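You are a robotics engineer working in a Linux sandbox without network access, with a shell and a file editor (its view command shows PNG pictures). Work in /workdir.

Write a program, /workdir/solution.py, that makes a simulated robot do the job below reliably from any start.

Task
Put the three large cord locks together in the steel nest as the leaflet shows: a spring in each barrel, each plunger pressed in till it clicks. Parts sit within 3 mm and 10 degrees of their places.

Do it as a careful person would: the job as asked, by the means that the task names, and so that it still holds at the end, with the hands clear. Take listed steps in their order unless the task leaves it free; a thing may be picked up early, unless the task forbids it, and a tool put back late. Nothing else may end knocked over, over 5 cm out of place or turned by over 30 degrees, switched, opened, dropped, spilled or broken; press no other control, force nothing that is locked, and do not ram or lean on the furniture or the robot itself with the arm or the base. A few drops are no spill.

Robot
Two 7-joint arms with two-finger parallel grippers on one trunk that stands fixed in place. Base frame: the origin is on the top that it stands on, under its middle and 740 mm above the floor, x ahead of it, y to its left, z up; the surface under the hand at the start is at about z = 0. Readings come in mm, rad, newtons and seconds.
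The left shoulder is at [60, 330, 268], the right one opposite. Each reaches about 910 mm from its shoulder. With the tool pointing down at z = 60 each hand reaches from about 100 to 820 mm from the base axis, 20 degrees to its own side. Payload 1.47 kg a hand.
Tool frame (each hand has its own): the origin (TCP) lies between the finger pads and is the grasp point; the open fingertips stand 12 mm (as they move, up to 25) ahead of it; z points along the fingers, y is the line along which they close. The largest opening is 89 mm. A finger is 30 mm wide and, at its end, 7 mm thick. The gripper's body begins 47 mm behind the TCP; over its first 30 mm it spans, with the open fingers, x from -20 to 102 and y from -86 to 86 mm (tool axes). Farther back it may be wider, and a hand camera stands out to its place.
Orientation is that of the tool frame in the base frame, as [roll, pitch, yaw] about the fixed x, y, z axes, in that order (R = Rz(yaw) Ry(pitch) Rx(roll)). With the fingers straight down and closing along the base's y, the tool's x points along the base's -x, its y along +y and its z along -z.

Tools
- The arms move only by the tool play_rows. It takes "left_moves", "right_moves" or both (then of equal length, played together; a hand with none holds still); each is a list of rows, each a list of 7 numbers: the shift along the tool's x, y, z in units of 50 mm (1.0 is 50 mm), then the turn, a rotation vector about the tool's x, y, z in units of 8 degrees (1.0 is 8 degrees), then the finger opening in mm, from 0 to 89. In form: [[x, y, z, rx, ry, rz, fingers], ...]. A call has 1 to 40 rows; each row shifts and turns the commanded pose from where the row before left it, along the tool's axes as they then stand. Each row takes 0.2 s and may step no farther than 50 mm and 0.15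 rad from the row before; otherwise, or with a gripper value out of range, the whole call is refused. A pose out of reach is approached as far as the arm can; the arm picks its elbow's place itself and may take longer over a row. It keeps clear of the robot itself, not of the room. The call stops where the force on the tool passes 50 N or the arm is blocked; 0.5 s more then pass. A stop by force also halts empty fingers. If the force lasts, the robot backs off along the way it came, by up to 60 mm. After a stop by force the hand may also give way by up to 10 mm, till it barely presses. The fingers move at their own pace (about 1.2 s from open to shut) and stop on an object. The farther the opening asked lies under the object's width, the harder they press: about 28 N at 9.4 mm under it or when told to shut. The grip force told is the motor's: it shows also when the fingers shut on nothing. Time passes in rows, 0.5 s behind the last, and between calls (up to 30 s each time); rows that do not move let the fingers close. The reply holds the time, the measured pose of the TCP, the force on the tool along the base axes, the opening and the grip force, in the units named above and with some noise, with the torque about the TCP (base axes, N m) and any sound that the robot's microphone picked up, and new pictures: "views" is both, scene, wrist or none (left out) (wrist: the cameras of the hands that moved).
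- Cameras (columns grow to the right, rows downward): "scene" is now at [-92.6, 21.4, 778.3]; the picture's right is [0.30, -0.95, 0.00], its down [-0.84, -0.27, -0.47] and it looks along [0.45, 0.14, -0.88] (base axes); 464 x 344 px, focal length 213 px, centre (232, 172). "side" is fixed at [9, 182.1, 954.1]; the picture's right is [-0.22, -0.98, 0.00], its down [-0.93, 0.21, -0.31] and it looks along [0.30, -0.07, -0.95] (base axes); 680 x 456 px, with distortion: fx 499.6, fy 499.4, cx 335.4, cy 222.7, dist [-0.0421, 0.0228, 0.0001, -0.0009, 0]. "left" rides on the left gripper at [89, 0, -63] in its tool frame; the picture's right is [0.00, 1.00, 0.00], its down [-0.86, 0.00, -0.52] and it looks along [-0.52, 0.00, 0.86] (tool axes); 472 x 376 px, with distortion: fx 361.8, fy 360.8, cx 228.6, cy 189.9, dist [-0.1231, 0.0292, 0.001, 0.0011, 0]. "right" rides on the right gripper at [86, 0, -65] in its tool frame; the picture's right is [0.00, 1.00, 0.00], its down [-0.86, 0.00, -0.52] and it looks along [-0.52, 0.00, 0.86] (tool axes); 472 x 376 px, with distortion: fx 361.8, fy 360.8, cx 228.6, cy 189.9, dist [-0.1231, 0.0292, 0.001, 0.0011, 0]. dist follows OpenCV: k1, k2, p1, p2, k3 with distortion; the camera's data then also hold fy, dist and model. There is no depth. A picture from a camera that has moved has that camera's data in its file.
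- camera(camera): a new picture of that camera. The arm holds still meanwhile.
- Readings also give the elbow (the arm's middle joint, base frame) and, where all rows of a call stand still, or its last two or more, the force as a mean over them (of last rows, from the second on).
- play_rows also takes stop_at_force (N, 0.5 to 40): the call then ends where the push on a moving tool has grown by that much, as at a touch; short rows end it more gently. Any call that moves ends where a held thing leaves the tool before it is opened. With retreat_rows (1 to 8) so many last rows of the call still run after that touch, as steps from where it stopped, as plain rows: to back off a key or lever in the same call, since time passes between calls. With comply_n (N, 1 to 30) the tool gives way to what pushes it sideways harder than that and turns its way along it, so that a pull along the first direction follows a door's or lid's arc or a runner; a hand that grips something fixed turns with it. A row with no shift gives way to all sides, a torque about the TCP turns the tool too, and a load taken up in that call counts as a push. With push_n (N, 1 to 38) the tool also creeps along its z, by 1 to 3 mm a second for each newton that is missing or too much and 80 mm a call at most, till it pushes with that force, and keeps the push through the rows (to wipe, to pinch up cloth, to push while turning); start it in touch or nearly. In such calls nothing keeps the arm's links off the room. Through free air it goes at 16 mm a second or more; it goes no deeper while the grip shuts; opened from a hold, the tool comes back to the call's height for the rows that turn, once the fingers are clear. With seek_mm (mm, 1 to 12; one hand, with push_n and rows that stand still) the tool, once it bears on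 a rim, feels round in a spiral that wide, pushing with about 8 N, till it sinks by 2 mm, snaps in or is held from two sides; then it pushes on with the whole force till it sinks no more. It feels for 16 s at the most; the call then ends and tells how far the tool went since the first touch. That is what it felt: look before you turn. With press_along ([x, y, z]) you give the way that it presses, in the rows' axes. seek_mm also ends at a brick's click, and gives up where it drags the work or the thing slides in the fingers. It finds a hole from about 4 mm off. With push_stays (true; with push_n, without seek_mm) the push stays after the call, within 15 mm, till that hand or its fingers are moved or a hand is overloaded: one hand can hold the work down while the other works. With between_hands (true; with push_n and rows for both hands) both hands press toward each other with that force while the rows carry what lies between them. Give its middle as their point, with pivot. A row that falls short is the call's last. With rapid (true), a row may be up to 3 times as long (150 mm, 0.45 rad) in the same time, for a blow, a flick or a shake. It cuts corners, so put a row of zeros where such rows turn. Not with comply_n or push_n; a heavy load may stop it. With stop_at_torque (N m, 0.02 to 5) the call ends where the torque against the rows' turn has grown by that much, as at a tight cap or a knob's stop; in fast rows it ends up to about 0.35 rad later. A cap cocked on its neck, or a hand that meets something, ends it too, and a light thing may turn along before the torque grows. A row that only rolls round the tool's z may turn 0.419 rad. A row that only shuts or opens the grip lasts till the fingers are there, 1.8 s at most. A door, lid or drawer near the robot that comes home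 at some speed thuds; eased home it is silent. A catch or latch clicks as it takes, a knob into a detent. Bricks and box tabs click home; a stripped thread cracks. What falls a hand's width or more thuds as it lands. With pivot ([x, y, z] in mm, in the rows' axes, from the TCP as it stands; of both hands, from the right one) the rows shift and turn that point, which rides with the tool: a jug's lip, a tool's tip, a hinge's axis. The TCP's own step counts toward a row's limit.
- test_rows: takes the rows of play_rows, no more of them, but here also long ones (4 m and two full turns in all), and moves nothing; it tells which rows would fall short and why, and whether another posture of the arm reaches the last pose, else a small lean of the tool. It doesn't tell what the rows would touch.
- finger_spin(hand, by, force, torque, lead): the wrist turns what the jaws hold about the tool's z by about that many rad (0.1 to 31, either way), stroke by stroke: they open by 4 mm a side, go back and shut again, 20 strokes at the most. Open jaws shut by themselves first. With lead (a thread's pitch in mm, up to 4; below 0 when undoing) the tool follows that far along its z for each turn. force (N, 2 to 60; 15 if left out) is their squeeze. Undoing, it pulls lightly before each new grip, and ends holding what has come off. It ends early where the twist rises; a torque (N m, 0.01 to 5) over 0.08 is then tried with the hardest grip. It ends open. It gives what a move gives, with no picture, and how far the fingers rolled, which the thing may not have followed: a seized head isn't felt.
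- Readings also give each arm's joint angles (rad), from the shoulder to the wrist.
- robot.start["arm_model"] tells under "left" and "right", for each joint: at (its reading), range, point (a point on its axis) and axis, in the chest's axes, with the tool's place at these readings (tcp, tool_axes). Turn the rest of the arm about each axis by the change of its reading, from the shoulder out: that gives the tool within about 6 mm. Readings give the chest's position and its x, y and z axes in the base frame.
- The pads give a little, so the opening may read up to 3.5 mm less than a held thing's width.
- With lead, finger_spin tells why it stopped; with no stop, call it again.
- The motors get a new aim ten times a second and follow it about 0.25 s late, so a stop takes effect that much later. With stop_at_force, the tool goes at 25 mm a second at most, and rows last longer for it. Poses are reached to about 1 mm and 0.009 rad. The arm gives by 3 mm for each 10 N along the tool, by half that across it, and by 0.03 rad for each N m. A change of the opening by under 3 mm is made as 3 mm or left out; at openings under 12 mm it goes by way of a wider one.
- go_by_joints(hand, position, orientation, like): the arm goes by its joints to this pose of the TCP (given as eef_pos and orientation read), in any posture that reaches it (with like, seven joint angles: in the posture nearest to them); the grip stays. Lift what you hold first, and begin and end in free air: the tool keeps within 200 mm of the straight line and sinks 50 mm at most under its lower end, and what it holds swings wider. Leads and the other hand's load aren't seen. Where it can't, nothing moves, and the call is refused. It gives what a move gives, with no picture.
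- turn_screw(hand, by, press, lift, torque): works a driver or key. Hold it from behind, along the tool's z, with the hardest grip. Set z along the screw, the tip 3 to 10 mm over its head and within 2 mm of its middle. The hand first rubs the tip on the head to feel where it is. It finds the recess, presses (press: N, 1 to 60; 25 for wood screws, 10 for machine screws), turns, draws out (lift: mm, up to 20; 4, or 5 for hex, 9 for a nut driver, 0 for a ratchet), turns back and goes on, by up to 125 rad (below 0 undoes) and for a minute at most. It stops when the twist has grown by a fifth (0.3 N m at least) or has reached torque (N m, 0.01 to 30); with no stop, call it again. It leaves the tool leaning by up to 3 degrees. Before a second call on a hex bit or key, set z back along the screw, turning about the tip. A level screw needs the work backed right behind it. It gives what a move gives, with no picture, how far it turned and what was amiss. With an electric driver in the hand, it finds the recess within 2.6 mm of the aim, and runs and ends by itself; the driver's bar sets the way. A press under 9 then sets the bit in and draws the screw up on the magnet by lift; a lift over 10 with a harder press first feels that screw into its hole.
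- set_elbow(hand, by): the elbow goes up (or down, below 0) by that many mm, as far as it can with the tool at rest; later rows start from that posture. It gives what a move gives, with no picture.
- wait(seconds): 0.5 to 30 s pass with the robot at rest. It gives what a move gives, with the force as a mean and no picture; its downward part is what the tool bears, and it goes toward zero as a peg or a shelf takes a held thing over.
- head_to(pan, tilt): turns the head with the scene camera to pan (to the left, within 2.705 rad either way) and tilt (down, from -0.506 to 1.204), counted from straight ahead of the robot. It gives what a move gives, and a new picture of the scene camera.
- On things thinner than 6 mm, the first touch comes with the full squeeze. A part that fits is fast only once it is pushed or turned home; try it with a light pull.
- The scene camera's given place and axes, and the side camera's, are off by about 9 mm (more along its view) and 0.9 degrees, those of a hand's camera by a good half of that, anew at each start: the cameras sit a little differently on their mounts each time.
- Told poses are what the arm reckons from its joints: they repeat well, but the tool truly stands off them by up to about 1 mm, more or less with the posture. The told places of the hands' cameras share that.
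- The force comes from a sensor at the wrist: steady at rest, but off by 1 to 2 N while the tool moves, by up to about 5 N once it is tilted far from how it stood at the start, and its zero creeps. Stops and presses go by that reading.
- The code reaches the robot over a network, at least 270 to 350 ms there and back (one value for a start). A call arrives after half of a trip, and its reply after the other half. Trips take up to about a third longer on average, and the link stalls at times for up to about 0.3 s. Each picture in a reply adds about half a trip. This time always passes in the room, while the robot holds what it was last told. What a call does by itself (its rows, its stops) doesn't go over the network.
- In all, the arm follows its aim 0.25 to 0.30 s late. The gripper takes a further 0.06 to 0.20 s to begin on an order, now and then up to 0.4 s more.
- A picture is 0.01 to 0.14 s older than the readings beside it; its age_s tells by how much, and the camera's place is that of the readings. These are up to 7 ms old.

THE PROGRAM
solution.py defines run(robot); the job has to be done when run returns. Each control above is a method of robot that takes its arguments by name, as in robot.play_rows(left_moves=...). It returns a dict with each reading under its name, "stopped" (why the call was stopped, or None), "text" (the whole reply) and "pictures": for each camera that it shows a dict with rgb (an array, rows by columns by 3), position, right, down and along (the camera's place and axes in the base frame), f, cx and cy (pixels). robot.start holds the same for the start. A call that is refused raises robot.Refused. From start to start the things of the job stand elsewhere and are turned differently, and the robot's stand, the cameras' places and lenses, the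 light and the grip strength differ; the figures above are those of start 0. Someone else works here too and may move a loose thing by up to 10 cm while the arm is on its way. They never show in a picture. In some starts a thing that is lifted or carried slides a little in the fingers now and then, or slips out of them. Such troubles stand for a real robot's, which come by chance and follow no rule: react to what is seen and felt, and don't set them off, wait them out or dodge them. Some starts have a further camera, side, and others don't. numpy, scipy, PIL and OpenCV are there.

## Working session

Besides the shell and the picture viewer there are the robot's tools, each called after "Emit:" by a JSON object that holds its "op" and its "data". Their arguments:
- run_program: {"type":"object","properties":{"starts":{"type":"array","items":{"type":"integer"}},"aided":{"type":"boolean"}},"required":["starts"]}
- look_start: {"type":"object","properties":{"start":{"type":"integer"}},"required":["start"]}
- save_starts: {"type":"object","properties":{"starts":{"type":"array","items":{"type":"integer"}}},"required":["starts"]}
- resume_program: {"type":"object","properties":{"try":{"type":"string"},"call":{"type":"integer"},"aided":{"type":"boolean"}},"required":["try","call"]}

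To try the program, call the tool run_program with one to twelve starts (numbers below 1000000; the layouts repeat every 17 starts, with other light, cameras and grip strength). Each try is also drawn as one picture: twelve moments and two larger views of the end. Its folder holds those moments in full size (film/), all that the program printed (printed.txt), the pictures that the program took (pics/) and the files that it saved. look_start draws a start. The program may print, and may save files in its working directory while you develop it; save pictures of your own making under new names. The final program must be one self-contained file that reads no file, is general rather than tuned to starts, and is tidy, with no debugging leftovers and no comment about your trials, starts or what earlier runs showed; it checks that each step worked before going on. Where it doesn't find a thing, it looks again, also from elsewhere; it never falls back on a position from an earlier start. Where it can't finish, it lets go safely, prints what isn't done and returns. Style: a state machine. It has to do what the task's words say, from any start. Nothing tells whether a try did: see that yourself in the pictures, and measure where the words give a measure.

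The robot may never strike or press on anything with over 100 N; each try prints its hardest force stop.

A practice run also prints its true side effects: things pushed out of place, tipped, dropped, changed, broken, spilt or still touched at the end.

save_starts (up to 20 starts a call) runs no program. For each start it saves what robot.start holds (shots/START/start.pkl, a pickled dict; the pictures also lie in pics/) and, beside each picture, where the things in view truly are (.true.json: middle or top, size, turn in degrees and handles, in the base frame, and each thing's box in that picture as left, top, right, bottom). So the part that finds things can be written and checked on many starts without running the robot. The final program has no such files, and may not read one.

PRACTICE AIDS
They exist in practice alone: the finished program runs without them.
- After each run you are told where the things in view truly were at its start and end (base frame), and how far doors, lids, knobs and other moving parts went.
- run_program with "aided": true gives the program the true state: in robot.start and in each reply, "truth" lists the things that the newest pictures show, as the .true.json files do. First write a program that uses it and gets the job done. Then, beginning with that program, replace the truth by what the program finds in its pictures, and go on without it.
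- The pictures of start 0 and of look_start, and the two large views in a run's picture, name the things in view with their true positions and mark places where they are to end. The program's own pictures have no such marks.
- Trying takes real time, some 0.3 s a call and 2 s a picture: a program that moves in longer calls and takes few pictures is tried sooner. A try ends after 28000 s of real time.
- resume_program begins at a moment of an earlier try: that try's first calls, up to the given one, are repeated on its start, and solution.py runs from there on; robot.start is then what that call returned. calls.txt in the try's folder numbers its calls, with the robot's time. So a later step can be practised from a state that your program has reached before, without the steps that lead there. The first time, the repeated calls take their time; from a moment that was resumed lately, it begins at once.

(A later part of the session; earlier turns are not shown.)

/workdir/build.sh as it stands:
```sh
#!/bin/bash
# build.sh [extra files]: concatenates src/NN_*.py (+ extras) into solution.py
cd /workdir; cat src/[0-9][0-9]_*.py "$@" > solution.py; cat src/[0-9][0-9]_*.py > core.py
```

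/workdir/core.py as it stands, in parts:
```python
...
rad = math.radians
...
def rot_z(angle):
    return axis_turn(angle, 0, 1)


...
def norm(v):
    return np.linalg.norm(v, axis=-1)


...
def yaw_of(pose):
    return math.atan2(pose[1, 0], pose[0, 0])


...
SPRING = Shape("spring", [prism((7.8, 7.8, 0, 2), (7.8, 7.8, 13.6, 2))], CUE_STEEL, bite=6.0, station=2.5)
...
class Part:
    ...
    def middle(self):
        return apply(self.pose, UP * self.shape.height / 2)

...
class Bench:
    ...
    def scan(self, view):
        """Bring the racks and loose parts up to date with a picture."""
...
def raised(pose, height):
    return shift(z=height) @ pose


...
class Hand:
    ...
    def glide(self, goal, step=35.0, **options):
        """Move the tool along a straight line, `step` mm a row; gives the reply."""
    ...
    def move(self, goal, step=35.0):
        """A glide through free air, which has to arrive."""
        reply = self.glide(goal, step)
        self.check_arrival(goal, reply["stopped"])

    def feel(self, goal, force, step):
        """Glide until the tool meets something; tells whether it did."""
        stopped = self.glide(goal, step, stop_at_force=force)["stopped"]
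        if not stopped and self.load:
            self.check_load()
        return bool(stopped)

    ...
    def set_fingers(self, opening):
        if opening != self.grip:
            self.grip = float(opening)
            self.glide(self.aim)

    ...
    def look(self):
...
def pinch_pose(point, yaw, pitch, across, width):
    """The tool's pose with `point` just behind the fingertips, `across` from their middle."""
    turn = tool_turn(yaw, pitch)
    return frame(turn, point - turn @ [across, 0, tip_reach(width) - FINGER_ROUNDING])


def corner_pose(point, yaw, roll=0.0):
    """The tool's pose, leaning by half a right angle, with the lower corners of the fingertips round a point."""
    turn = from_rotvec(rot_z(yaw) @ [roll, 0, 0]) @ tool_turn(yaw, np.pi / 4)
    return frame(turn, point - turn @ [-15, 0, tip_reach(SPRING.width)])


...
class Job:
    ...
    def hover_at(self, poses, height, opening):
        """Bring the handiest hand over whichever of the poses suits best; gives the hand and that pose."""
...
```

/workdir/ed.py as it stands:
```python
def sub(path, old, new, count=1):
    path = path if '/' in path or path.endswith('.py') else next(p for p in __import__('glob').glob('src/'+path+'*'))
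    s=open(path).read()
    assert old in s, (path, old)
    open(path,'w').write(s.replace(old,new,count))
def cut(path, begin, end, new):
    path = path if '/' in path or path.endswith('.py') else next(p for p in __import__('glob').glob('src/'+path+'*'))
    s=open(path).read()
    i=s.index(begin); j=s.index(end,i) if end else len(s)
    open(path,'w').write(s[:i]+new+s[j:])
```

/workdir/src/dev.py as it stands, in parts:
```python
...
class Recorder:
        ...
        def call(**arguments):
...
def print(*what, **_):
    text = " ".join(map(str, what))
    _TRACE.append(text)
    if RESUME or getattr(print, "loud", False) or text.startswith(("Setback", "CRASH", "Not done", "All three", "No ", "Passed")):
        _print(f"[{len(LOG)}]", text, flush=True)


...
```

```bash
cd /workdir && cat src/70_plan.py src/dev.py src/h3.py src/h2.py; cat pics.py
```

```text
# ---------------------------------------------------------------- planning a part's way

HOVER_OVER_TABLE, HOVER_OVER_NEST = 52.0, 72.0
FINGER_CORNER, FINGER_ROUNDING = 12.0, 3.85    # where the fingertip's corners are, and their radius
OPEN_TO_LEAVE = 5.0

# Ways to vary a pinch: the tool's pitch in degrees, how far the part is from the fingertip's middle, and the cost.
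LEVEL_PINCHES = ((0, 0, 0), (0, 4, 0.15), (0, 8, 0.4), (0, 9.5, 0.6), (0, 11, 0.9), (0, 12.5, 1.5))
CORNER_PINCHES = ((20, 12, 0.9), (32, 12, 1.3), (45, 12, 2.0))
LEANING_PINCHES = ((15, 6, 0.5), (32, 9, 1.2), (30, 14, 2.5))


@dataclass
class Grasp:
    pose: np.ndarray
    width: float
    cost: float
    opening: float = 0.0
    entry: np.ndarray = None    # where the fingers come down, if need be a little beside the pose


@dataclass
class Target:
    """Where to let a part go: the poses to try, lowest first. On the table it is also known as a resting part."""
    poses: list
    cost: float = 0.0
    resting: Part = None

    def suits(self, load):
        """Whether the fingers would point down far enough, and close along a level line."""
        _, closing, pointing = (self.poses[0] @ inv(load.in_tool))[2, :3]
        return abs(closing) < 0.1 and pointing < -math.cos(rad(68 if self.resting else 57))


@dataclass
class Plan:
    hand: Hand
    part: Part
    grasp: Grasp
    target: Target
    cost: float


def pinch_pose(point, yaw, pitch, across, width):
    """The tool's pose with `point` just behind the fingertips, `across` from their middle."""
    turn = tool_turn(yaw, pitch)
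    return frame(turn, point - turn @ [across, 0, tip_reach(width) - FINGER_ROUNDING])


def corner_pose(point, yaw, roll=0.0):
    """The tool's pose, leaning by half a right angle, with the lower corners of the fingertips round a point."""
    turn = from_rotvec(rot_z(yaw) @ [roll, 0, 0]) @ tool_turn(yaw, np.pi / 4)
    return frame(turn, point - turn @ [-15, 0, tip_reach(SPRING.width)])


def pinches(point, yaw, width, cost, styles):
    """Grasps at a point, with the camera on either side and the fingers shifted or leaning either way."""
    for turn, (pitch, across, more) in itertools.product((0, np.pi), styles):
        for sign in (1, -1) if across else (1,):
            yield Grasp(pinch_pose(point, yaw + turn, sign * rad(pitch), -sign * across, width), width, cost + more)


def standing_grasps(part):
    shape, heading = part.shape, yaw_of(part.spot)
    point = apply(part.spot, UP * (shape.height - shape.bite + FINGER_ROUNDING))
    length, width, _ = np.ptp(shape.solids[0 if part.rest == "inverted" else -1], axis=0)
    ways = [(yaw, width, 0) for yaw in range(0, 180, 15)] if shape is SPRING else [(0, width, 0), (90, length, 2)]
    for yaw, size, cost in ways:
        yield from pinches(point, heading + rad(yaw), size, cost, LEVEL_PINCHES + CORNER_PINCHES + LEANING_PINCHES)


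def lying_grasps(part):
    shape, heading = part.shape, yaw_of(part.spot)
    foot_width, width = (np.ptp(shape.solids[k], axis=0)[int(part.rest == "edge")] for k in (0, -1))

    def at(station):
        return np.r_[apply(part.pose, UP * station)[:2], part.spot[2, 3] + FINGER_ROUNDING + 0.8]

    # With a corner of the fingers at its top and the tool leaning far over, a part can be stood up in one go.
    for end in (0, 1) if shape is SPRING else (0,):
        point = at(shape.station if end else shape.height - shape.station)
        for turn, pitch, cost in ((0, 55, 0), (0, 63, 0.3), (0, 47, 0.3), (0, 40, 0.8), (1, -30, 2)):
            across = -math.copysign(FINGER_CORNER, pitch)
            yield Grasp(pinch_pose(point, heading + (turn + end) * np.pi, rad(pitch), across, width), width, cost)
    styles = LEVEL_PINCHES + CORNER_PINCHES
    yield from pinches(at(shape.height * (0.86 if shape is PLUNGER else 0.5)), heading, width, 0, styles)
    yield from pinches(at(shape.height / 2), heading + np.pi / 2, shape.height, 1.2, styles)
    for grasp in pinches(at(5), heading, foot_width, 1.0, LEVEL_PINCHES):
        if apply(inv(part.pose), grasp.pose[:3, 3])[2] < 0:
            yield grasp


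def roomy_grasps(part, boxes, racks):
    """The grasps that keep the open fingers off what stands round a part; tight ones cost more.

    Hard by a wall the fingers come down beside their place and slide in, which may ease a rack back a hair.
    """
    boxes = [box for box in boxes if box.corners[:, 2].max() > part.spot[2, 3] + 1]
    walls, firm = Obstacles(boxes), Obstacles([box.with_margin(-2) if box in racks else box for box in boxes])
    for grasp in lying_grasps(part) if part.lying else standing_grasps(part):
        options, sideways = [], unit(np.cross(grasp.pose[:3, 1], UP))
        for play, aside, cost in ((9.0, 0, 0.0), (5.5, 0, 0.5), (9.0, 4, 1.8), (9.0, -4, 1.8)):
            spheres, entry = tool_spheres(grasp.width + play), shift(*aside * sideways) @ grasp.pose
            room = tool_room(entry, spheres, walls)
            if room >= 0 and (not aside or tool_room(grasp.pose, spheres, firm) >= 0):
                cost += grasp.cost + max(2.5 - room, 0)
                options.append(replace(grasp, cost=cost, opening=grasp.width + play, entry=entry))
                if room > 2:
                    break
        if options:
            yield min(options, key=lambda option: option.cost)


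def nest_targets(bench, part, pocket, grasp):
    """Where a part so grasped may be let go in a pocket."""
    if part.shape is not SPRING:
        levels = np.arange(3) * 3 + (POCKET_FLOOR if part.shape is BARREL else MOUTH - 14)
        return [Target([bench.pocket(pocket, z) @ planar(0, 0, yaw) for z in levels]) for yaw in (0, np.pi)]
    # A spring is the same all round and from both ends; the fingers best close across the bore's narrow way.
    in_tool = inv(grasp.pose) @ part.pose
    stand = np.eye(4) if in_tool[2, 2] < 0 else frame(rot_x(np.pi), UP * SPRING.height)
    closing = inv(in_tool @ inv(stand))[:2, 1]
    across = np.pi / 2 - math.atan2(closing[1], closing[0])
    return [Target([bench.pocket(pocket, MOUTH - depth) @ planar(0, 0, across + yaw) @ stand for depth in (6, 4.5, 3)],
                   2.0 * math.sin(yaw) ** 2) for yaw in np.radians(np.arange(0, 360, 30))]


def hover(pose, level):
    """The tool's pose straight above, with the fingertips at a level."""
    lowest = apply(pose, corners((-16, 16), [0], [tip_reach(15)]))[:, 2].min()
    return raised(pose, max(level - lowest, 15))


def carrying_hover(pose, load, level):
    lowest = apply(pose @ load.in_tool, np.vstack(load.shape.solids))[:, 2].min()
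    return hover(raised(pose, max(level - lowest - 15, 0)), level)


def hover_over(part, grasp):
    return hover(grasp.entry, part.spot[2, 3] + HOVER_OVER_TABLE)


def no_bias(hand, grasp):
    return 0.0


class Planner:
    """Finds hands, grasps and places that are within reach and clear of everything."""

    def __init__(self, bench, hands):
        self.bench, self.hands = bench, hands
        self.chance, self.doubt = np.random.default_rng(1), 0.0

    def whim(self):
        """A chance cost, which grows with the setbacks so that a failed choice is not made over and over."""
        return self.doubt * self.chance.random()

    @staticmethod
    def descent(hand, pose, above, opening, obstacles, load=None):
        """The posture to hover in, and its cost, if the tool can come straight down from there to a pose."""
        fingers = tool_spheres(opening)
        if pose[2, 2] > -0.25 or any(tool_room(raised(pose, lift), fingers, obstacles) < 0 for lift in (0, 7, 15, 28)):
            return None, np.inf
        if tool_room(above, tool_spheres(opening, load), obstacles) < 3:
            return None, np.inf
        return hand.posture_for([above, pose], obstacles)

    def landing(self, hand, load, target, obstacles):
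        """The lowest of a target's poses that the hand can bring its load to, the posture above it and the cost."""
        fingers = np.vstack([finger_spheres(load.width), tool_spheres(load.width + OPEN_TO_LEAVE)])
        for rank, release in enumerate(target.poses):
            pose = release @ inv(load.in_tool)
            if target.resting:
                pose = raised(pose, max(0.5 - tool_room(pose, fingers, Obstacles([TABLE])), 0))
            if tool_room(pose, fingers, obstacles) >= 0:
                above = carrying_hover(pose, load, HOVER_OVER_TABLE if target.resting else HOVER_OVER_NEST)
                q, cost = self.descent(hand, pose, above, load.width + OPEN_TO_LEAVE, obstacles, load)
                drop, tilt = (pose @ load.in_tool)[2, 3] - release[2, 3], math.acos(np.clip(-pose[2, 2], -1, 1))
                cost += 0.5 * drop if target.resting else 9 * max(tilt - rad(40), 0)
                return release, q, cost + target.cost + 0.4 * rank
        return None, None, np.inf

    def best(self, part, targets, hands, lifted, bias=no_bias):
        """The cheapest plan that takes a part to one of `targets(grasp)`, or None."""
        boxes, best = self.bench.boxes(without=lifted), None
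        worlds = {hand: hand.obstacles(boxes, hand.other.rest_posture) for hand in hands}
        options = [(grasp.cost + bias(hand, grasp) + self.whim(), hand, grasp)
                   for grasp in roomy_grasps(part, boxes, self.bench.racks) for hand in hands]
        for base, hand, grasp in sorted(options, key=lambda option: option[0]):
            if best and base + 0.6 > best.cost:
                break
            load, obstacles = Load(part.shape, inv(grasp.pose) @ part.pose, grasp.width), worlds[hand]
            suitable = [target for target in targets(grasp) if target.suits(load)]
            if not suitable:
                continue
            base += self.descent(hand, grasp.entry, hover_over(part, grasp), grasp.opening, obstacles)[1]
            for target in sorted(suitable, key=lambda target: target.cost):
                if base + target.cost + 0.3 < (best.cost if best else np.inf):
                    cost = base + self.landing(hand, load, target, obstacles)[2]
                    if cost < (best.cost if best else np.inf):
                        best = Plan(hand, part, grasp, target, cost)
        return best

    def direct(self, part, pocket, hands, lifted, bias=no_bias):
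        return self.best(part, lambda grasp: nest_targets(self.bench, part, pocket, grasp), hands, lifted, bias)

    def free_spots(self, lifted):
        """Places on the table with room all round, the handiest first."""
        obstacles = Obstacles([box for box in self.bench.boxes(without=lifted) if box is not TABLE])
        spots = grid(self.bench.nest, 300, 30, 10).reshape(-1, 3)
        spots = spots[self.bench.on_table(spots, 120)]
        gaps = obstacles.room(spots[:, None], np.zeros(1))
        cost = norm(spots - self.bench.nest[:3, 3]) - 2.5 * np.minimum(gaps, 70) + 2 * np.maximum(260 - norm(spots), 0)
        chosen = []
        for spot in spots[np.argsort(cost)][gaps[np.argsort(cost)] > 35]:
            if all(norm(spot - other) > 70 for other in chosen):
                chosen.append(spot)
        return chosen[:6]

    def table_targets(self, shape, spot):
        rests = {BARREL: ["upright", "flat", "edge"], SPRING: ["upright", "flat"], PLUNGER: ["flat", "edge"]}[shape]
        for rest, yaw in itertools.product(rests, np.radians(np.arange(0, 360, 45))):
            resting = Part(shape, rest, planar(*spot[:2], yaw_of(self.bench.nest) + yaw))
            yield Target([resting.pose], 0.0, resting)

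    def staged(self, part, pocket, bias):
        """A plan that sets a part down on the table so that it can go from there into the nest, or None."""
        if not self.best(part, lambda grasp: [Target([raised(part.pose, 60)], 0, part)], self.hands, part):
            return None
        for spot in self.free_spots(part):
            targets = []
            for target in self.table_targets(part.shape, spot):
                onward = self.direct(target.resting, pocket, self.hands, part)
                if onward:
                    targets.append(replace(target, cost=onward.cost))
            plan = self.best(part, lambda grasp: targets, self.hands, part, bias)
            if plan:
                return plan
        return None

    def put_aside(self, hand):
        """A target on the table for what a hand holds, or None."""
        obstacles = hand.obstacles(self.bench.boxes(), hand.other.rest_posture)
        for spot in self.free_spots(None):
            options = [(self.landing(hand, hand.load, target, obstacles)[2], target)
                       for target in self.table_targets(hand.load.shape, spot) if target.suits(hand.load)]
            cost, target = min(options, key=lambda option: option[0], default=(np.inf, None))
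            if np.isfinite(cost):
                return target
        return None

    def plan(self, parts, pocket, bias):
        """A plan for one of the parts: straight into the nest if that is handy, or else by way of the table."""
        best = None
        for part in parts:
            plan = self.direct(part, pocket, self.hands, part, bias)
            best = plan if plan and not (best and best.cost < plan.cost) else best
            if best and best.cost < 2.5 + self.doubt:
                break
        if best and best.cost < 4.5 + self.doubt:
            return best
        for part in parts:
            staged = self.staged(part, pocket, bias)
            if staged and not (best and best.cost < staged.cost + 2):
                return staged
        return best




# ================= development only
import pickle, time, os, traceback, io
_run = run
LOG, SNAPS = [], {}
RESUME = None    # (run folder, call)
HOOK = None      # an experiment to run in place of the resumed state


class Recorder:
    def __init__(self, robot):
        self._robot, self.start, self.Refused = robot, robot.start, robot.Refused

    def __getattr__(self, name):
        def call(**arguments):
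            try:
                reply = getattr(self._robot, name)(**arguments)
            except self.Refused as refusal:
                LOG.append((name, arguments, str(refusal)))
                raise
            LOG.append((name, arguments, reply))
            if reply.get("stopped") and "changed by as much" not in reply["stopped"]:
                print(f"   [call {len(LOG)} stopped: {reply['stopped']}]")
            if reply.get("heard"):
                print(f"   [call {len(LOG)} heard: {reply['heard']}]")
            return reply
        return call


class _Saver(pickle.Pickler):
    def persistent_id(self, obj):
        if isinstance(obj, Recorder):
            return "@robot"
        if isinstance(obj, Shape):
            return obj.name.upper()
        if isinstance(obj, type) and globals().get(obj.__name__) is obj and obj.__module__ == Job.__module__:
            return obj.__name__
        if isinstance(obj, np.ndarray) and obj.ndim == 3 and obj.shape[0] > 100:
            return "@none"


def _load(data, robot):
    loader = pickle.Unpickler(io.BytesIO(data))
    loader.persistent_load = lambda key: {"@robot": robot, "@none": None}[key] if key[0] == "@" else globals()[key]
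    return loader.load()


def _trace(name):
    inner = getattr(Job, name)

    def state(self):
        plan = self.plan
        buffer = io.BytesIO()
        _Saver(buffer).dump(self)
        SNAPS.setdefault(len(LOG), (name, buffer.getvalue()))
        what = (f" {plan.hand.side} {plan.part} cost {plan.cost:.1f}/{plan.grasp.cost:.1f} tilt {np.degrees(np.arccos(-plan.grasp.pose[2, 2])):.0f}"
                f"{' STAGED' * bool(plan.target.resting)} pocket {self.pocket}") if name == "approach" else ""
        if name != "choose":
            print(f"== {name} call {len(LOG)} t={self.hands[0].readings['time_s']:.0f}{what}", flush=True)
        following = inner(self)
        if name == "survey":
            print("   loose:", "; ".join(map(str, self.bench.loose)), "puzzles", np.round(self.bench.puzzles).tolist())
        return following
    state.__name__ = name
    setattr(Job, name, state)


for _name in ("locate survey choose approach take carry set_down insert check_seat press search recover finish inspect "
              "clear_pocket give_up").split():
    if hasattr(Job, _name):
        _trace(_name)


_print = print
_TRACE = []


def print(*what, **_):
    text = " ".join(map(str, what))
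    _TRACE.append(text)
    if RESUME or getattr(print, "loud", False) or text.startswith(("Setback", "CRASH", "Not done", "All three", "No ", "Passed")):
        _print(f"[{len(LOG)}]", text, flush=True)


def run(robot):
    print.loud = getattr(robot, "replay", False) is True
    np.set_printoptions(precision=2, suppress=True, linewidth=160)
    recorder, start = Recorder(robot), robot.start
    try:
        if RESUME:
            folder = "/workdir/runs/" + RESUME[0]
            start, old = pickle.load(open(folder + "/log.pkl", "rb"))
            LOG.extend(old[:RESUME[1]])
            name, data = pickle.load(open(folder + "/snaps.pkl", "rb"))[RESUME[1]]
            job = _load(data, recorder)
            if HOOK:
                name = HOOK(job)
            if name:
                job.locate = getattr(job, name)
                job.run()
        else:
            _run(recorder)
    except Exception:
        print("CRASH", traceback.format_exc())
    finally:
        if getattr(robot, "replay", False) is not True:
            pickle.dump((start, LOG), open("log.pkl", "wb"))
            open("trace.txt", "w").write("\n".join(_TRACE) + "\n")
            pickle.dump(SNAPS, open("snaps.pkl", "wb"))

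RESUME = ("016_start14", 21)
Job.approach = lambda self: None


def HOOK(job):
    job.bench.crowded = {2}
    return "choose"

RESUME = ("016_start14", 21)


def HOOK(job):
    bench = job.bench
    top = bench.pocket(1, 20)[:3, 3]
    hand, pose = job.hover_at([corner_pose(top, yaw_of(bench.nest) + rad(y)) for y in (90, -90)], 25, 30)
    yaw = yaw_of(pose) + np.pi
    bench.scan(hand.look())
    for opening, u, v, turn in ((9.5, 21, 0, 0), (9.5, 0, 0, 0), (9.5, 0, 0, 15), (9.5, 0, 0, 25), (9.5, 0, 0, 35), (9.5, 0, 0, 50), (9.5, 0, 0, -25),
                                (9.5, 0, 3, 0), (9.5, 0, 5, 0), (7.8, 0, 0, 0), (7.8, 0, 0, 25), (0, 0, 0, 0), (0, 0, 0, 90), (3, 0, 0, 90)):
        pose = corner_pose(apply(bench.pocket(1, 20), (u, v, 0)), yaw + rad(turn))
        hand.move(raised(pose, 5))
        hand.set_fingers(opening)
        hand.idle_force = hand.force
        hit = hand.feel(raised(pose, -13), 2.5, 0.8)
        first = bench.nest[:3, :3].T @ (hand.pose - pose)[:3, 3]
        hand.glide(raised(hand.aim, -3))
        print(hand.opening, u, v, turn, hit, first, bench.nest[:3, :3].T @ (hand.pose - pose)[:3, 3], bench.nest[:3, :3].T @ hand.force)
        hand.move(raised(pose, 5))
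"""pics.py RUN first last [scale cols [x0 y0 x1 y1]]: plain pictures of a log"""
import sys,pickle,glob,numpy as np,cv2
run=sorted(glob.glob(f'runs/{sys.argv[1]}*'))[0]
start,log=pickle.load(open(run+'/log.pkl','rb'))
lo,hi=int(sys.argv[2]),int(sys.argv[3]); K=float(sys.argv[4]) if len(sys.argv)>4 else 1; C=int(sys.argv[5]) if len(sys.argv)>5 else 4
box=list(map(int,sys.argv[6:10])) or [0,0,472,376]
ims=[]
for i,(n,a,r) in enumerate(log,1):
    if lo<=i<=hi and n=='camera':
        im=np.ascontiguousarray(list(r['pictures'].values())[0]['rgb'][box[1]:box[3],box[0]:box[2],::-1]).astype(np.uint8)
        im=cv2.resize(im,None,fx=K,fy=K,interpolation=cv2.INTER_CUBIC); cv2.putText(im,str(i),(3,15),0,0.5,(0,0,255),1); ims.append(im)
while len(ims)%C: ims.append(ims[0]*0)
cv2.imwrite('v/m.png',np.vstack([np.hstack(ims[i:i+C]) for i in range(0,len(ims),C)]))
```

```bash
cd /workdir
for r in 014_start4 014_start5 014_start12; do grep -A3 "approach.*spring" runs/$r/trace.txt | grep -E "approach|grip"; done; cat runs/020_start14/printed.txt | tail -20; cat showlog.py; cat ed.py
```

```text
[29] 9.9 21 0 0 True [0.16 0.25 0.09] [0.37 0.18 0.09] [-1.91  1.2   5.4 ]
[33] 9.5 0 0 0 True [ 0.16  0.04 -0.81] [ 0.72  0.04 -1.01] [-0.85  0.85  5.5 ]
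[37] 9.5 0 0 15 True [ 0.14 -0.27 -0.61] [ 0.49 -0.2  -0.91] [-1.48  0.35  5.  ]
[41] 9.5 0 0 25 True [ 0.28 -0.12 -0.61] [ 0.64 -0.05 -0.81] [-1.63  1.06  5.3 ]
[43] CRASH Traceback (most recent call last):
  File "solution.py", line 2144, in run
    name = HOOK(job)
  File "solution.py", line 2170, in HOOK
    hand.move(raised(pose, 5))
    ~~~~~~~~~^^^^^^^^^^^^^^^^^
  File "solution.py", line 1048, in move
    self.check_arrival(goal, reply["stopped"])
    ~~~~~~~~~~~~~~~~~~^^^^^^^^^^^^^^^^^^^^^^^^
  File "solution.py", line 1067, in check_arrival
    raise Setback(f"the {self.side} hand did not arrive: {stopped or 'it fell short'}")
<run_path>.Setback: the left hand did not arrive: it fell short

"""showlog.py RUN first last [full]"""
import sys,pickle,glob,numpy as np
np.set_printoptions(precision=2,suppress=True,linewidth=200)
run=sorted(glob.glob(f'runs/{sys.argv[1]}*'))[0]
start,log=pickle.load(open(run+'/log.pkl','rb'))
lo,hi=int(sys.argv[2]),int(sys.argv[3])
known=('time_s','left_','right_','chest','head pan','left joints','right joints')
for i,(n,a,r) in enumerate(log,1):
    if lo<=i<=hi:
        if isinstance(r,str): print(i,n,'REFUSED',r); continue
        if n=='camera': print(i,n,a); continue
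        side=a.get('hand') or ('left' if 'left_moves' in a else 'right')
        opts={k:v for k,v in a.items() if 'moves' not in k and k not in('like','position','orientation','hand')}
        rows=a.get(side+'_moves')
        extra=[l for l in r['text'].split('\n') if not l.startswith(known)]
        print(i,n,side,len(rows) if rows else '',opts,'t=%.1f'%r['time_s'],r[side+'_eef_pos'],'F',r[side+'_force'],'w',r[side+'_gripper_width'],r['stopped'],extra)
def sub(path, old, new, count=1):
    path = path if '/' in path or path.endswith('.py') else next(p for p in __import__('glob').glob('src/'+path+'*'))
    s=open(path).read()
    assert old in s, (path, old)
    open(path,'w').write(s.replace(old,new,count))
def cut(path, begin, end, new):
    path = path if '/' in path or path.endswith('.py') else next(p for p in __import__('glob').glob('src/'+path+'*'))
    s=open(path).read()
    i=s.index(begin); j=s.index(end,i) if end else len(s)
    open(path,'w').write(s[:i]+new+s[j:])grep: runs/014_start4/trace.txt: No such file or directory
grep: runs/014_start5/trace.txt: No such file or directory
grep: runs/014_start12/trace.txt: No such file or directory
```

```bash
cd /workdir && python3 -c "
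import json
t=json.load(open('shots/14/pics/000_scene.true.json')) if __import__('os').path.exists('shots/14/pics/000_scene.true.json') else None
print(t)
"; ls shots/14 shots/14/pics; cat runs/019_start14/printed.txt | tail -20;  cat runs/018_start14/printed.txt | tail -20
```

```text
{'time_s': 0.0, 'things': [{'name': 'large lock barrel', 'centre': [423.0, -102.0, 18.0], 'size': [20.0, 15.0, 36.0], 'yaw': 57.0, 'tilt': 0, 'foot_top_z': [0.0, 36.0]}, {'name': 'large lock spring', 'centre': [288.0, -138.0, 7.0], 'size': [8.0, 8.0, 14.0], 'yaw': 162.0, 'tilt': 0, 'foot_top_z': [0.0, 14.0]}, {'name': 'large lock barrel', 'centre': [235.0, 77.0, 18.0], 'size': [20.0, 15.0, 36.0], 'yaw': 81.0, 'tilt': 0, 'foot_top_z': [0.0, 36.0]}, {'name': 'large lock spring', 'centre': [408.0, -185.0, 13.0], 'size': [8.0, 8.0, 14.0], 'yaw': 42.0, 'tilt': 0, 'foot_top_z': [6.0, 20.0]}, {'name': 'large lock barrel', 'centre': [212.0, -121.0, 18.0], 'size': [20.0, 15.0, 36.0], 'yaw': 20.0, 'tilt': 0, 'foot_top_z': [0.0, 36.0]}, {'name': 'large lock spring', 'centre': [467.0, -130.0, 7.0], 'size': [8.0, 8.0, 14.0], 'yaw': -158.0, 'tilt': 0, 'foot_top_z': [0.0, 14.0]}, {'name': 'large lock plunger', 'centre': [346.0, -67.0, 6.0], 'size': [18.0, 13.0, 31.0], 'yaw': 153.0, 'tilt': 84, 'foot_top_z': [-2.0, 14.0]}, {'name': 'large lock plunger', 'centre': [583.0, -370.0, 6.0], 'size': [18.0, 13.0, 31.0], 'yaw': 146.0, 'tilt': 84, 'foot_top_z': [-2.0, 14.0]}, {'name': 'large lock plunger', 'centre': [309.0, -194.0, 6.0], 'size': [18.0, 13.0, 31.0], 'yaw': 45.0, 'tilt': 84, 'foot_top_z': [-2.0, 14.0]}, {'name': 'leaflet', 'centre': [549.0, 23.0, 133.0], 'size': [420.0, 193.0, 265.0], 'yaw': -45.0, 'tilt': 0, 'foot_top_z': [0.0, 265.0], 'box': [127, 80, 224, 191]}, {'name': 'barrel rack', 'centre':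 [250.0, -12.0, 9.0], 'size': [140.0, 44.0, 18.0], 'yaw': -45.0, 'tilt': 0, 'foot_top_z': [0.0, 18.0], 'box': [194, 185, 219, 216]}, {'name': 'plunger rack', 'centre': [518.0, -281.0, 9.0], 'size': [140.0, 88.0, 18.0], 'yaw': -45.0, 'tilt': 0, 'foot_top_z': [0.0, 18.0], 'box': [232, 129, 258, 155]}]}
shots/14:
pics
start.pkl

shots/14/pics:
000_left.json
000_left.png
000_left.true.json
000_right.json
000_right.png
000_right.true.json
000_scene.json
000_scene.png
000_scene.true.json
000_side.json
000_side.png
000_side.true.json
[49] first [ 0.78 -0.83 -2.92] [ 0.6 -1.1  2.2]
[50] slid [-0.61  0.14 -2.43] [ 1.4 -0.7  1.3]
[51] leant [-0.54  0.07 -2.43] [0.8 0.2 2.8]
[53]    [call 53 stopped: stopped in row 1 (left hand): the held thing left the tool; the commanded pose is now the measured one]
[53] shut [-0.04 -3.67 -3.13] [ 0.1 -0.5  1.3] 0.0
[53] Setback in clear_pocket: the fingers did not close on the spring in the pocket
[53] == recover call 53 t=87
[54] == clear_pocket call 54 t=89
[57] ring 0.34705818 [0.75 4.   0.  ]
[60] first [ 0.77 -0.3  -1.51] [0.7 0.1 0.9]
[61] slid [ 0.17 -1.07 -1.77] [-0.4  0.4  3.5]
[62] leant [ 0.74 -0.93 -1.97] [-1.5  0.   5.9]
[64] shut [ 0.81 -0.72 -0.77] [-0.9  0.1  7.6] 0.0
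[64] Setback in clear_pocket: the fingers did not close on the spring in the pocket
[64] == recover call 64 t=103
[65]    [call 65 stopped: stopped in row 3 (left hand): the held thing left the tool; the commanded pose is now the measured one]
[65] Setback in recover: the left hand did not arrive: stopped in row 3 (left hand): the held thing left the tool; the commanded pose is now the measured one
[65] == recover call 65 t=104
[66] == clear_pocket call 66 t=106
[70] ring 0.018727124 [-2.5   3.75  0.  ]
[27]    truth [ 2.95  0.02 12.37] 0
[30] on top [ 1.95  0.49 -0.69] [0.  0.  0.5] 0.0
[31] pressed [ 1.8  -0.08 -0.69] [0.   0.71 2.8 ] 0.0
[32] dragged [ 0.39  0.07 -0.79] [ 1.06 -0.07  3.  ] 0.0
[36]    truth [ 0.12 -2.8  12.37] 0
[38] above [-0.18  0.18  3.92] [0.07 0.07 0.5 ] 9.9
[39] down [-0.03  0.6  -1.38] [-0.   -0.28  1.  ] 9.5
[40] pressed [ 0.46  0.95 -2.08] [-1.2   0.21  5.6 ] 9.5
[42] shut [ 0.74  1.35 -2.65] [0.43 2.26 4.3 ] 0.0
[44]    [call 44 stopped: stopped in row 4 (right hand): the held thing left the tool; the commanded pose is now the measured one]
[44] up [ 0.04 -0.63  4.65] [0.   0.57 0.7 ] 0.0
[45]    truth [ 0.83 -3.51 12.37] 0
```

```bash
cd /workdir && for r in 010_start2 014_start4 014_start5 014_start12; do ls runs/$r | tr '\n' ' '; grep -E "approach.*spring|grip" runs/$r/printed.txt | grep -A1 spring | cut -c1-150; done; cat runs/017_start14/printed.txt | tail -20
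```

```text
calls.txt film film.png log.pkl pics printed.txt snaps.pkl solution.py == approach call 79 t=147 left spring (upright) at (404, -119) cost 0.5/0.0 tilt 0 pocket 0
grip 7.9 0.0 [-0.16  0.18  0.26] [0.1 0.1 0. ]
== approach call 95 t=174 left spring (upright) at (519, -169) cost 0.5/0.0 tilt 0 pocket 1
grip 7.9 0.0 [-0.48  0.18  0.26] [0.  0.  0.1]
== approach call 112 t=202 right spring (upright) at (460, -356) cost 1.1/0.0 tilt 0 pocket 2
grip 7.6 0.0 [ 0.2  -0.15  0.46] [-0.2  0.   0.4]
calls.txt film film.png log.pkl pics printed.txt snaps.pkl solution.py == approach call 133 t=251 left spring (upright) at (308, -251) cost 0.4/0.0 tilt 0 pocket 0
grip 8.1 0.0 [-0.25 -0.29  0.36] [ 0.3 -0.4 -0.1]
== approach call 149 t=277 left spring (upright) at (166, -101) cost 0.2/0.0 tilt 0 pocket 1
grip 8.1 0.0 [-0.21 -0.06  0.06] [ 0.1 -0.2 -0.2]
== approach call 165 t=303 left spring (upright) at (180, -332) cost 1.4/0.9 tilt 20 pocket 2
grip 8.1 0.0 [0.12 0.2  0.28] [ 0.3  0.  -0.1]
calls.txt film film.png log.pkl pics printed.txt snaps.pkl solution.py == approach call 92 t=159 left spring (upright) at (322, 198) cost 0.6/0.0 tilt 0 pocket 0
grip 8.1 0.0 [ 0.27 -0.14  0.66] [-0.2  0.1  0. ]
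== approach call 108 t=188 left spring (upright) at (191, -83) cost 0.2/0.0 tilt 0 pocket 1
grip 8.1 0.0 [ 0.51 -0.21  0.66] [0.  0.  0.1]
== approach call 124 t=214 left spring (upright) at (260, 221) cost 3.5/2.4 tilt 32 pocket 2
grip 8.1 0.0 [ 0.33 -0.16 -1.04] [-0.2  0.4  0.4]
calls.txt film film.png log.pkl pics printed.txt snaps.pkl solution.py == approach call 77 t=142 left spring (upright) at (282, 195) cost 0.5/0.0 tilt 0 pocket 0
grip 8.1 0.0 [ 0.08  0.37 -0.14] [-0.1 -0.1  0. ]
== approach call 93 t=169 left spring (upright) at (436, -198) cost 0.5/0.0 tilt 0 pocket 1
grip 8.1 0.0 [-0.4  -0.36  0.76] [-0.1  0.1 -0.3]
== approach call 109 t=195 left spring (upright) at (449, -155) cost 3.4/3.3 tilt 0 pocket 2
grip 8.1 0.0 [ 0.7  -0.08  0.36] [0.  0.3 0. ]
[23] 0.7875864822639712 1.1955726972954208
[23] -2.354006171325822 1.012335663942387
[33] 9 21 9.1 True [ 0.1  -0.29 -0.03] [ 0.03 -0.22 -0.13] [-1.56 -3.39  9.  ]
[40] 0 0 0.0 False [ 0.24  0.26 -8.74] [ 0.1   0.4  -9.14] [-1.84 -2.26  7.9 ]
[47] 6 0 5.7 True [-0.32  0.55 -3.33] [ 0.17  0.06 -5.53] [-2.19  1.06  2.  ]
[54] 7.8 0 7.6 True [ 0.24  0.2  -1.7 ] [ 0.38  0.76 -2.7 ] [-1.34 -0.07  5.  ]
[62] 9 0 9.5 True [-0.04  0.53 -0.96] [ 0.31  0.89 -1.86] [-1.2  0.5  5.4]
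[69] 10 0 9.5 True [ 0.31 -0.11 -0.74] [ 0.17  0.88 -1.74] [-1.27 -0.56  5.1 ]
[76] 12 0 11.8 True [ 0.1   0.29 -0.4 ] [ 0.52  0.44 -0.5 ] [-0.99 -2.12  8.2 ]
```

```bash
cd /workdir && cat > src/h4.py <<'EOF'

RESUME = ("016_start14", 21)


def truth_of(hand, near):
    reply = hand.call("camera", camera=hand.side)
    things = [t for t in reply["truth"] if "spring" in t["name"]] if isinstance(reply["truth"], list) else [t for t in reply["truth"]["things"] if "spring" in t["name"]]
    t = min(things, key=lambda t: norm(np.array(t["centre"]) - near), default=None)
    return t and (t["centre"], t["tilt"])


def HOOK(job):
    bench = job.bench
    spring = min((p for p in bench.loose if p.shape is SPRING), key=lambda p: norm(p.middle - [288, -138, 7]))
    top = np.r_[spring.middle[:2], 13.6]
    hand, pose = job.hover_at([corner_pose(top, yaw_of(bench.nest) + rad(y)) for y in range(0, 360, 45)], 25, 30)
    yaw = yaw_of(pose) + np.pi
    for bite, grip, dv in ((3, 0, 0), (2, 0, 0), (1.5, 0, 0), (1, 0, 0), (2, 0, 1), (1.5, 7, 0), (1, 7, 0), (2, 0, 2), (0.6, 0, 0)):
        hand.set_fingers(30)
        bench.scan(hand.look())
        spring = min((p for p in bench.loose if p.shape is SPRING), key=lambda p: norm(p.middle - spring.middle))
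        if spring.lying:
            print("lying")
            break
        top = np.r_[spring.middle[:2], 13.6]
        pose = corner_pose(top + rot_z(yaw) @ [dv, 0, -bite], yaw)
        hand.set_fingers(11)
        hand.move(raised(pose, 6))
        hand.move(pose, 1.5)
        at = (hand.pose - pose)[:3, 3]
        hand.grip = grip
        reply = hand.glide(hand.aim)
        first = hand.opening, hand.readings[hand.side + "_grip_force"], reply["stopped"]
        reply = hand.glide(raised(pose, 8), 2)
        print(bite, grip, dv, rot_z(-yaw) @ at, first, "lifted", hand.opening, reply["stopped"], top, truth_of(hand, top))
        hand.glide(pose, 2)
        hand.set_fingers(14)
        hand.move(raised(pose, 25), 10)
EOF
./build.sh src/dev.py src/h4.py
```

```text
(no output)
```

Emit:
{"op": "resume_program", "data": {"try": "016_start14", "call": 21, "aided": true}}

```text
start 14: the program ran to its end; ended at 86 s after 37 calls; force stops 0; side effects: none; picture: runs/021_start14/film.png
truly, at the start (base frame, mm): large lock barrel middle [423.0, -102.0, 18.0], turned 57.0 degrees; large lock spring middle [288.0, -138.0, 7.0], turned 162.0 degrees; large lock barrel middle [235.0, 77.0, 18.0], turned 81.0 degrees; large lock spring middle [408.0, -185.0, 13.0], turned 42.0 degrees; large lock barrel middle [212.0, -121.0, 18.0], turned 20.0 degrees; large lock spring middle [467.0, -130.0, 7.0], turned -158.0 degrees; large lock plunger middle [346.0, -67.0, 6.0], turned 153.0 degrees; large lock plunger middle [583.0, -370.0, 6.0], turned 146.0 degrees; large lock plunger middle [309.0, -194.0, 6.0], turned 45.0 degrees; leaflet middle [549.0, 23.0, 133.0], turned -45.0 degrees; barrel rack middle [250.0, -12.0, 9.0], turned -45.0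 degrees; plunger rack middle [518.0, -281.0, 9.0], turned -45.0 degrees
truly, at the end (base frame, mm): large lock spring middle [279.0, -145.0, 4.0], turned 65.0 degrees; large lock barrel middle [235.0, 77.0, 18.0], turned 81.0 degrees; large lock barrel middle [212.0, -121.0, 18.0], turned 20.0 degrees; large lock plunger middle [346.0, -67.0, 6.0], turned 153.0 degrees; large lock plunger middle [583.0, -370.0, 6.0], turned 146.0 degrees; large lock plunger middle [309.0, -194.0, 6.0], turned 45.0 degrees; barrel rack middle [250.0, -12.0, 9.0], turned -45.0 degrees; plunger rack middle [518.0, -281.0, 9.0], turned -45.0 degrees; leaflet middle [549.0, 23.0, 133.0], turned -45.0 degrees
[31] 3 0 0 [-0.31  0.3  -0.12] (8.0, 27.5, None) lifted 8.0 None [ 287.8  -138.52   13.6 ] ([288.0, -138.0, 15.0], 0)
[42] 2 0 0 [ 0.14 -0.03 -0.32] (8.0, 28.5, None) lifted 8.0 None [ 288.06 -138.38   13.6 ] ([288.0, -138.0, 15.0], 0)
[53] 1.5 0 0 [ 0.07 -0.12 -0.12] (0.0, 22.2, None) lifted 0.0 None [ 288.23 -139.1    13.6 ] ([279.0, -145.0, 4.0], 90)
[58] lying
```

```bash
cd /workdir && python3 - <<'EOF'
from ed import *
sub('src/h4.py','((3, 0, 0), (2, 0, 0), (1.5, 0, 0), (1, 0, 0), (2, 0, 1), (1.5, 7, 0), (1, 7, 0), (2, 0, 2), (0.6, 0, 0))',
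 '((2.5, 7.8, 0), (2.5, 7.5, 0), (2.5, 7.2, 0), (1.5, 7.7, 0), (1.5, 7.4, 0), (1.0, 7.7, 0), (1.0, 7.4, 0), (1.5, 7.0, 0), (1, 7, 0), (0.6, 7.5, 0))')
sub('src/h4.py','hand.set_fingers(11)','hand.set_fingers(12.5)')
sub('src/h4.py','hand.set_fingers(14)','hand.set_fingers(16)')
EOF
./build.sh src/dev.py src/h4.py
```

```text
(no output)
```

Emit:
{"op": "resume_program", "data": {"try": "016_start14", "call": 21, "aided": true}}

```text
start 14: the program ran to its end; ended at 182 s after 112 calls; force stops 0; side effects: none; picture: runs/022_start14/film.png
truly, at the start (base frame, mm): large lock barrel middle [423.0, -102.0, 18.0], turned 57.0 degrees; large lock spring middle [288.0, -138.0, 7.0], turned 162.0 degrees; large lock barrel middle [235.0, 77.0, 18.0], turned 81.0 degrees; large lock spring middle [408.0, -185.0, 13.0], turned 42.0 degrees; large lock barrel middle [212.0, -121.0, 18.0], turned 20.0 degrees; large lock spring middle [467.0, -130.0, 7.0], turned -158.0 degrees; large lock plunger middle [346.0, -67.0, 6.0], turned 153.0 degrees; large lock plunger middle [583.0, -370.0, 6.0], turned 146.0 degrees; large lock plunger middle [309.0, -194.0, 6.0], turned 45.0 degrees; leaflet middle [549.0, 23.0, 133.0], turned -45.0 degrees; barrel rack middle [250.0, -12.0, 9.0], turned -45.0 degrees; plunger rack middle [518.0, -281.0, 9.0], turned -45.0 degrees
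truly, at the end (base frame, mm): large lock spring middle [288.0, -139.0, 7.0], turned 159.0 degrees; large lock barrel middle [235.0, 77.0, 18.0], turned 81.0 degrees; large lock barrel middle [212.0, -121.0, 18.0], turned 20.0 degrees; large lock plunger middle [346.0, -67.0, 6.0], turned 153.0 degrees; large lock plunger middle [583.0, -370.0, 6.0], turned 146.0 degrees; large lock plunger middle [309.0, -194.0, 6.0], turned 45.0 degrees; barrel rack middle [250.0, -12.0, 9.0], turned -45.0 degrees; plunger rack middle [518.0, -281.0, 9.0], turned -45.0 degrees; leaflet middle [549.0, 23.0, 133.0], turned -45.0 degrees
[31] 2.5 7.8 0 [-0.26 -0.22 -0.12] (8.0, 0.0, None) lifted 8.0 None [ 287.85 -138.39   13.6 ] ([288.0, -138.0, 15.0], 0)
[42] 2.5 7.5 0 [-0.51 -0.2  -0.12] (8.0, 0.7, None) lifted 8.0 None [ 287.71 -138.31   13.6 ] ([288.0, -138.0, 15.0], 0)
[53] 2.5 7.2 0 [-0.01 -0.25 -0.32] (8.0, 0.1, None) lifted 8.0 None [ 288.5  -138.26   13.6 ] ([288.0, -138.0, 7.0], 0)
[64] 1.5 7.7 0 [-0.25 -0.37 -0.72] (8.0, 0.1, None) lifted 8.0 None [ 287.64 -138.44   13.6 ] ([288.0, -138.0, 7.0], 0)
[75] 1.5 7.4 0 [ 0.04  0.01 -0.62] (8.0, 0.1, None) lifted 8.0 None [ 288.06 -138.42   13.6 ] ([288.0, -138.0, 7.0], 0)
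[86] 1.0 7.7 0 [-0.04 -0.25 -1.12] (8.4, 0.1, None) lifted 8.4 None [ 287.73 -138.36   13.6 ] ([288.0, -138.0, 7.0], 0)
[97] 1.0 7.4 0 [-0.09 -0.29 -1.12] (8.0, 1.5, None) lifted 8.0 None [ 287.69 -138.62   13.6 ] ([288.0, -138.0, 15.0], 1)
[108] 1.5 7.0 0 [ 0.08 -0.03 -1.42] (8.0, 1.1, None) lifted 8.0 None [ 287.82 -138.79   13.6 ] ([288.0, -138.0, 14.0], 1)
[119] 1 7 0 [ 0.12 -0.19 -1.32] (8.0, 0.6, None) lifted 8.0 None [ 287.88 -139.02   13.6 ] ([288.0, -139.0, 14.0], 0)
[130] 0.6 7.5 0 [ 0.17 -0.3  -1.82] (8.0, 0.9, None) lifted 8.0 None [ 288.03 -139.42   13.6 ] ([288.0, -139.0, 15.0], 1)
```

```bash
cd /workdir && python3 - <<'EOF'
from ed import *
sub('src/h4.py','((2.5, 7.8, 0), (2.5, 7.5, 0), (2.5, 7.2, 0), (1.5, 7.7, 0), (1.5, 7.4, 0), (1.0, 7.7, 0), (1.0, 7.4, 0), (1.5, 7.0, 0), (1, 7, 0), (0.6, 7.5, 0))',
 '((2.5, 6.5, 0), (2.5, 6, 0), (1.5, 7, 0), (1.2, 7, 0), (0.8, 7, 0), (1.5, 6.5, 0), (1.2, 6.5, 0), (0.8, 6.5, 0), (1.5, 6, 0), (1.8, 0, 0), (1.5, 0, 0))')
sub('src/h4.py','        hand.move(pose, 1.5)\n','        hand.aim = hand.pose\n        hand.move(pose, 1.5)\n')
EOF
./build.sh src/dev.py src/h4.py
```

```text
(no output)
```

Emit:
{"op": "resume_program", "data": {"try": "016_start14", "call": 21, "aided": true}}

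```text
start 14: the program ran to its end; ended at 176 s after 105 calls; force stops 0; side effects: none; picture: runs/023_start14/film.png
truly, at the start (base frame, mm): large lock barrel middle [423.0, -102.0, 18.0], turned 57.0 degrees; large lock spring middle [288.0, -138.0, 7.0], turned 162.0 degrees; large lock barrel middle [235.0, 77.0, 18.0], turned 81.0 degrees; large lock spring middle [408.0, -185.0, 13.0], turned 42.0 degrees; large lock barrel middle [212.0, -121.0, 18.0], turned 20.0 degrees; large lock spring middle [467.0, -130.0, 7.0], turned -158.0 degrees; large lock plunger middle [346.0, -67.0, 6.0], turned 153.0 degrees; large lock plunger middle [583.0, -370.0, 6.0], turned 146.0 degrees; large lock plunger middle [309.0, -194.0, 6.0], turned 45.0 degrees; leaflet middle [549.0, 23.0, 133.0], turned -45.0 degrees; barrel rack middle [250.0, -12.0, 9.0], turned -45.0 degrees; plunger rack middle [518.0, -281.0, 9.0], turned -45.0 degrees
truly, at the end (base frame, mm): large lock spring middle [283.0, -179.0, 4.0], turned 100.0 degrees; large lock barrel middle [235.0, 77.0, 18.0], turned 81.0 degrees; large lock barrel middle [212.0, -121.0, 18.0], turned 20.0 degrees; large lock plunger middle [346.0, -67.0, 6.0], turned 153.0 degrees; large lock plunger middle [583.0, -370.0, 6.0], turned 146.0 degrees; large lock plunger middle [309.0, -194.0, 6.0], turned 45.0 degrees; plunger rack middle [518.0, -281.0, 9.0], turned -45.0 degrees; leaflet middle [549.0, 23.0, 133.0], turned -45.0 degrees; barrel rack middle [250.0, -12.0, 9.0], turned -45.0 degrees
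[31] 2.5 6.5 0 [-0.51 -0.7   0.18] (8.0, 20.8, None) lifted 8.0 None [ 287.8  -138.52   13.6 ] ([288.0, -138.0, 15.0], 0)
[42] 2.5 6 0 [-0.15 -0.1   0.18] (8.0, 21.3, None) lifted 8.0 None [ 287.74 -138.12   13.6 ] ([288.0, -138.0, 14.0], 1)
[53] 1.5 7 0 [ 0.04 -0.03 -0.62] (8.0, 0.6, None) lifted 8.0 None [ 288.36 -138.88   13.6 ] ([288.0, -138.0, 15.0], 0)
[64] 1.2 7 0 [-0.01  0.35  0.18] (7.6, 0.1, None) lifted 7.6 None [ 288.6  -138.77   13.6 ] ([289.0, -138.0, 7.0], 0)
[75] 0.8 7 0 [-0.06  0.71 -0.12] (7.6, 0.2, None) lifted 7.6 None [ 288.56 -138.22   13.6 ] ([288.0, -137.0, 7.0], 0)
[86] 1.5 6.5 0 [-0.55 -0.14 -0.82] (8.0, 19.4, None) lifted 8.0 None [ 288.44 -137.88   13.6 ] ([288.0, -137.0, 15.0], 0)
[97] 1.2 6.5 0 [-0.83 -0.21 -0.62] (8.0, 20.9, None) lifted 8.0 None [ 288.52 -138.01   13.6 ] ([289.0, -138.0, 15.0], 0)
[108] 0.8 6.5 0 [-0.87  0.75 -0.92] (8.0, 20.2, None) lifted 8.0 None [ 288.87 -138.17   13.6 ] ([289.0, -137.0, 15.0], 0)
[117]    [call 117 stopped: stopped in row 1 (left hand): the held thing left the tool; the commanded pose is now the measured one]
[119] 1.5 6 0 [ 0.81  0.16 -0.52] (4.2, 0.1, 'stopped in row 1 (left hand): the held thing left the tool; the commanded pose is now the measured one') lifted 6.1 None [ 288.99 -137.47   13.6 ] ([283.0, -179.0, 4.0], 90)
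[126] CRASH Traceback (most recent call last):
  File "solution.py", line 2145, in run
    name = HOOK(job)
  File "solution.py", line 2185, in HOOK
    hand.move(raised(pose, 6))
    ~~~~~~~~~^^^^^^^^^^^^^^^^^
  File "solution.py", line 1048, in move
    self.check_arrival(goal, reply["stopped"])
    ~~~~~~~~~~~~~~~~~~^^^^^^^^^^^^^^^^^^^^^^^^
  File "solution.py", line 1067, in check_arrival
    raise Setback(f"the {self.side} hand did not arrive: {stopped or 'it fell short'}")
<run_path>.Setback: the left hand did not arrive: it fell short
```

```bash
cd /workdir
python3 - <<'EOF'
from ed import *
cut('src/h4.py','    for bite, grip, dv in',None,'''    for pitch, grip, dv in ((20, 3, 0), (20, 0, 0), (30, 0, 0), (45, 0, 0), (20, 0, 1.5), (20, 0, -1.5), (12, 0, 0)):
        hand.set_fingers(30)
        bench.scan(hand.look())
        spring = min((p for p in bench.loose if p.shape is SPRING), key=lambda p: norm(p.middle - spring.middle))
        if spring.lying:
            print("lying")
            break
        top = np.r_[spring.middle[:2], 13.6]
        pose = pinch_pose(top + rot_z(yaw) @ [dv, 0, 3.85], yaw, rad(pitch), -12.1, 7)
        hand.set_fingers(7)
        hand.move(raised(pose, 6))
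        hand.aim = hand.pose
        hand.feel(raised(pose, -5), 1.0, 0.6)
        at, force = (hand.pose - pose)[:3, 3], hand.force
        hand.grip = grip
        reply = hand.glide(hand.aim)
        first = hand.opening, hand.readings[hand.side + "_grip_force"], reply["stopped"]
        reply = hand.glide(raised(pose, 8), 2)
        print(pitch, grip, dv, rot_z(-yaw) @ at, force, first, "lifted", hand.opening, reply["stopped"], top, truth_of(hand, top))
        hand.glide(raised(pose, at[2]), 2)
        hand.set_fingers(16)
        hand.aim = hand.pose
        hand.move(raised(pose, 25), 10)
''')
EOF
./build.sh src/dev.py src/h4.py
```

```text
(no output)
```

Emit:
{"op": "resume_program", "data": {"try": "016_start14", "call": 21, "aided": true}}

```text
start 14: the program ran to its end; ended at 98 s after 37 calls; force stops 0; side effects: none; picture: runs/024_start14/film.png
truly, at the start (base frame, mm): large lock barrel middle [423.0, -102.0, 18.0], turned 57.0 degrees; large lock spring middle [288.0, -138.0, 7.0], turned 162.0 degrees; large lock barrel middle [235.0, 77.0, 18.0], turned 81.0 degrees; large lock spring middle [408.0, -185.0, 13.0], turned 42.0 degrees; large lock barrel middle [212.0, -121.0, 18.0], turned 20.0 degrees; large lock spring middle [467.0, -130.0, 7.0], turned -158.0 degrees; large lock plunger middle [346.0, -67.0, 6.0], turned 153.0 degrees; large lock plunger middle [583.0, -370.0, 6.0], turned 146.0 degrees; large lock plunger middle [309.0, -194.0, 6.0], turned 45.0 degrees; leaflet middle [549.0, 23.0, 133.0], turned -45.0 degrees; barrel rack middle [250.0, -12.0, 9.0], turned -45.0 degrees; plunger rack middle [518.0, -281.0, 9.0], turned -45.0 degrees
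truly, at the end (base frame, mm): large lock spring middle [227.0, -119.0, 4.0], turned 169.0 degrees; large lock barrel middle [235.0, 77.0, 18.0], turned 81.0 degrees; large lock barrel middle [212.0, -121.0, 18.0], turned 20.0 degrees; large lock plunger middle [346.0, -67.0, 6.0], turned 153.0 degrees; large lock plunger middle [583.0, -370.0, 6.0], turned 146.0 degrees; large lock plunger middle [309.0, -194.0, 6.0], turned 45.0 degrees; barrel rack middle [250.0, -12.0, 9.0], turned -45.0 degrees; plunger rack middle [518.0, -281.0, 9.0], turned -45.0 degrees; leaflet middle [549.0, 23.0, 133.0], turned -45.0 degrees
[31] 20 3 0 [-0.12 -0.46 -2.8 ] [0.  0.5 0.1] (8.0, 19.1, None) lifted 8.0 None [ 287.85 -138.43   13.6 ] ([285.0, -139.0, 19.0], 13)
[42] 20 0 0 [ 0.62 -0.1  -5.4 ] [-0.4  0.1 -0.4] (7.6, 27.8, None) lifted 7.6 None [ 286.01 -139.2    13.6 ] ([286.0, -139.0, 19.0], 0)
[53] 30 0 0 [ 0.43  0.04 -4.88] [-0.5  0.3 -0.3] (0.0, 23.2, None) lifted 0.0 None [ 286.01 -139.75   13.6 ] ([227.0, -119.0, 4.0], 90)
[58] lying
```

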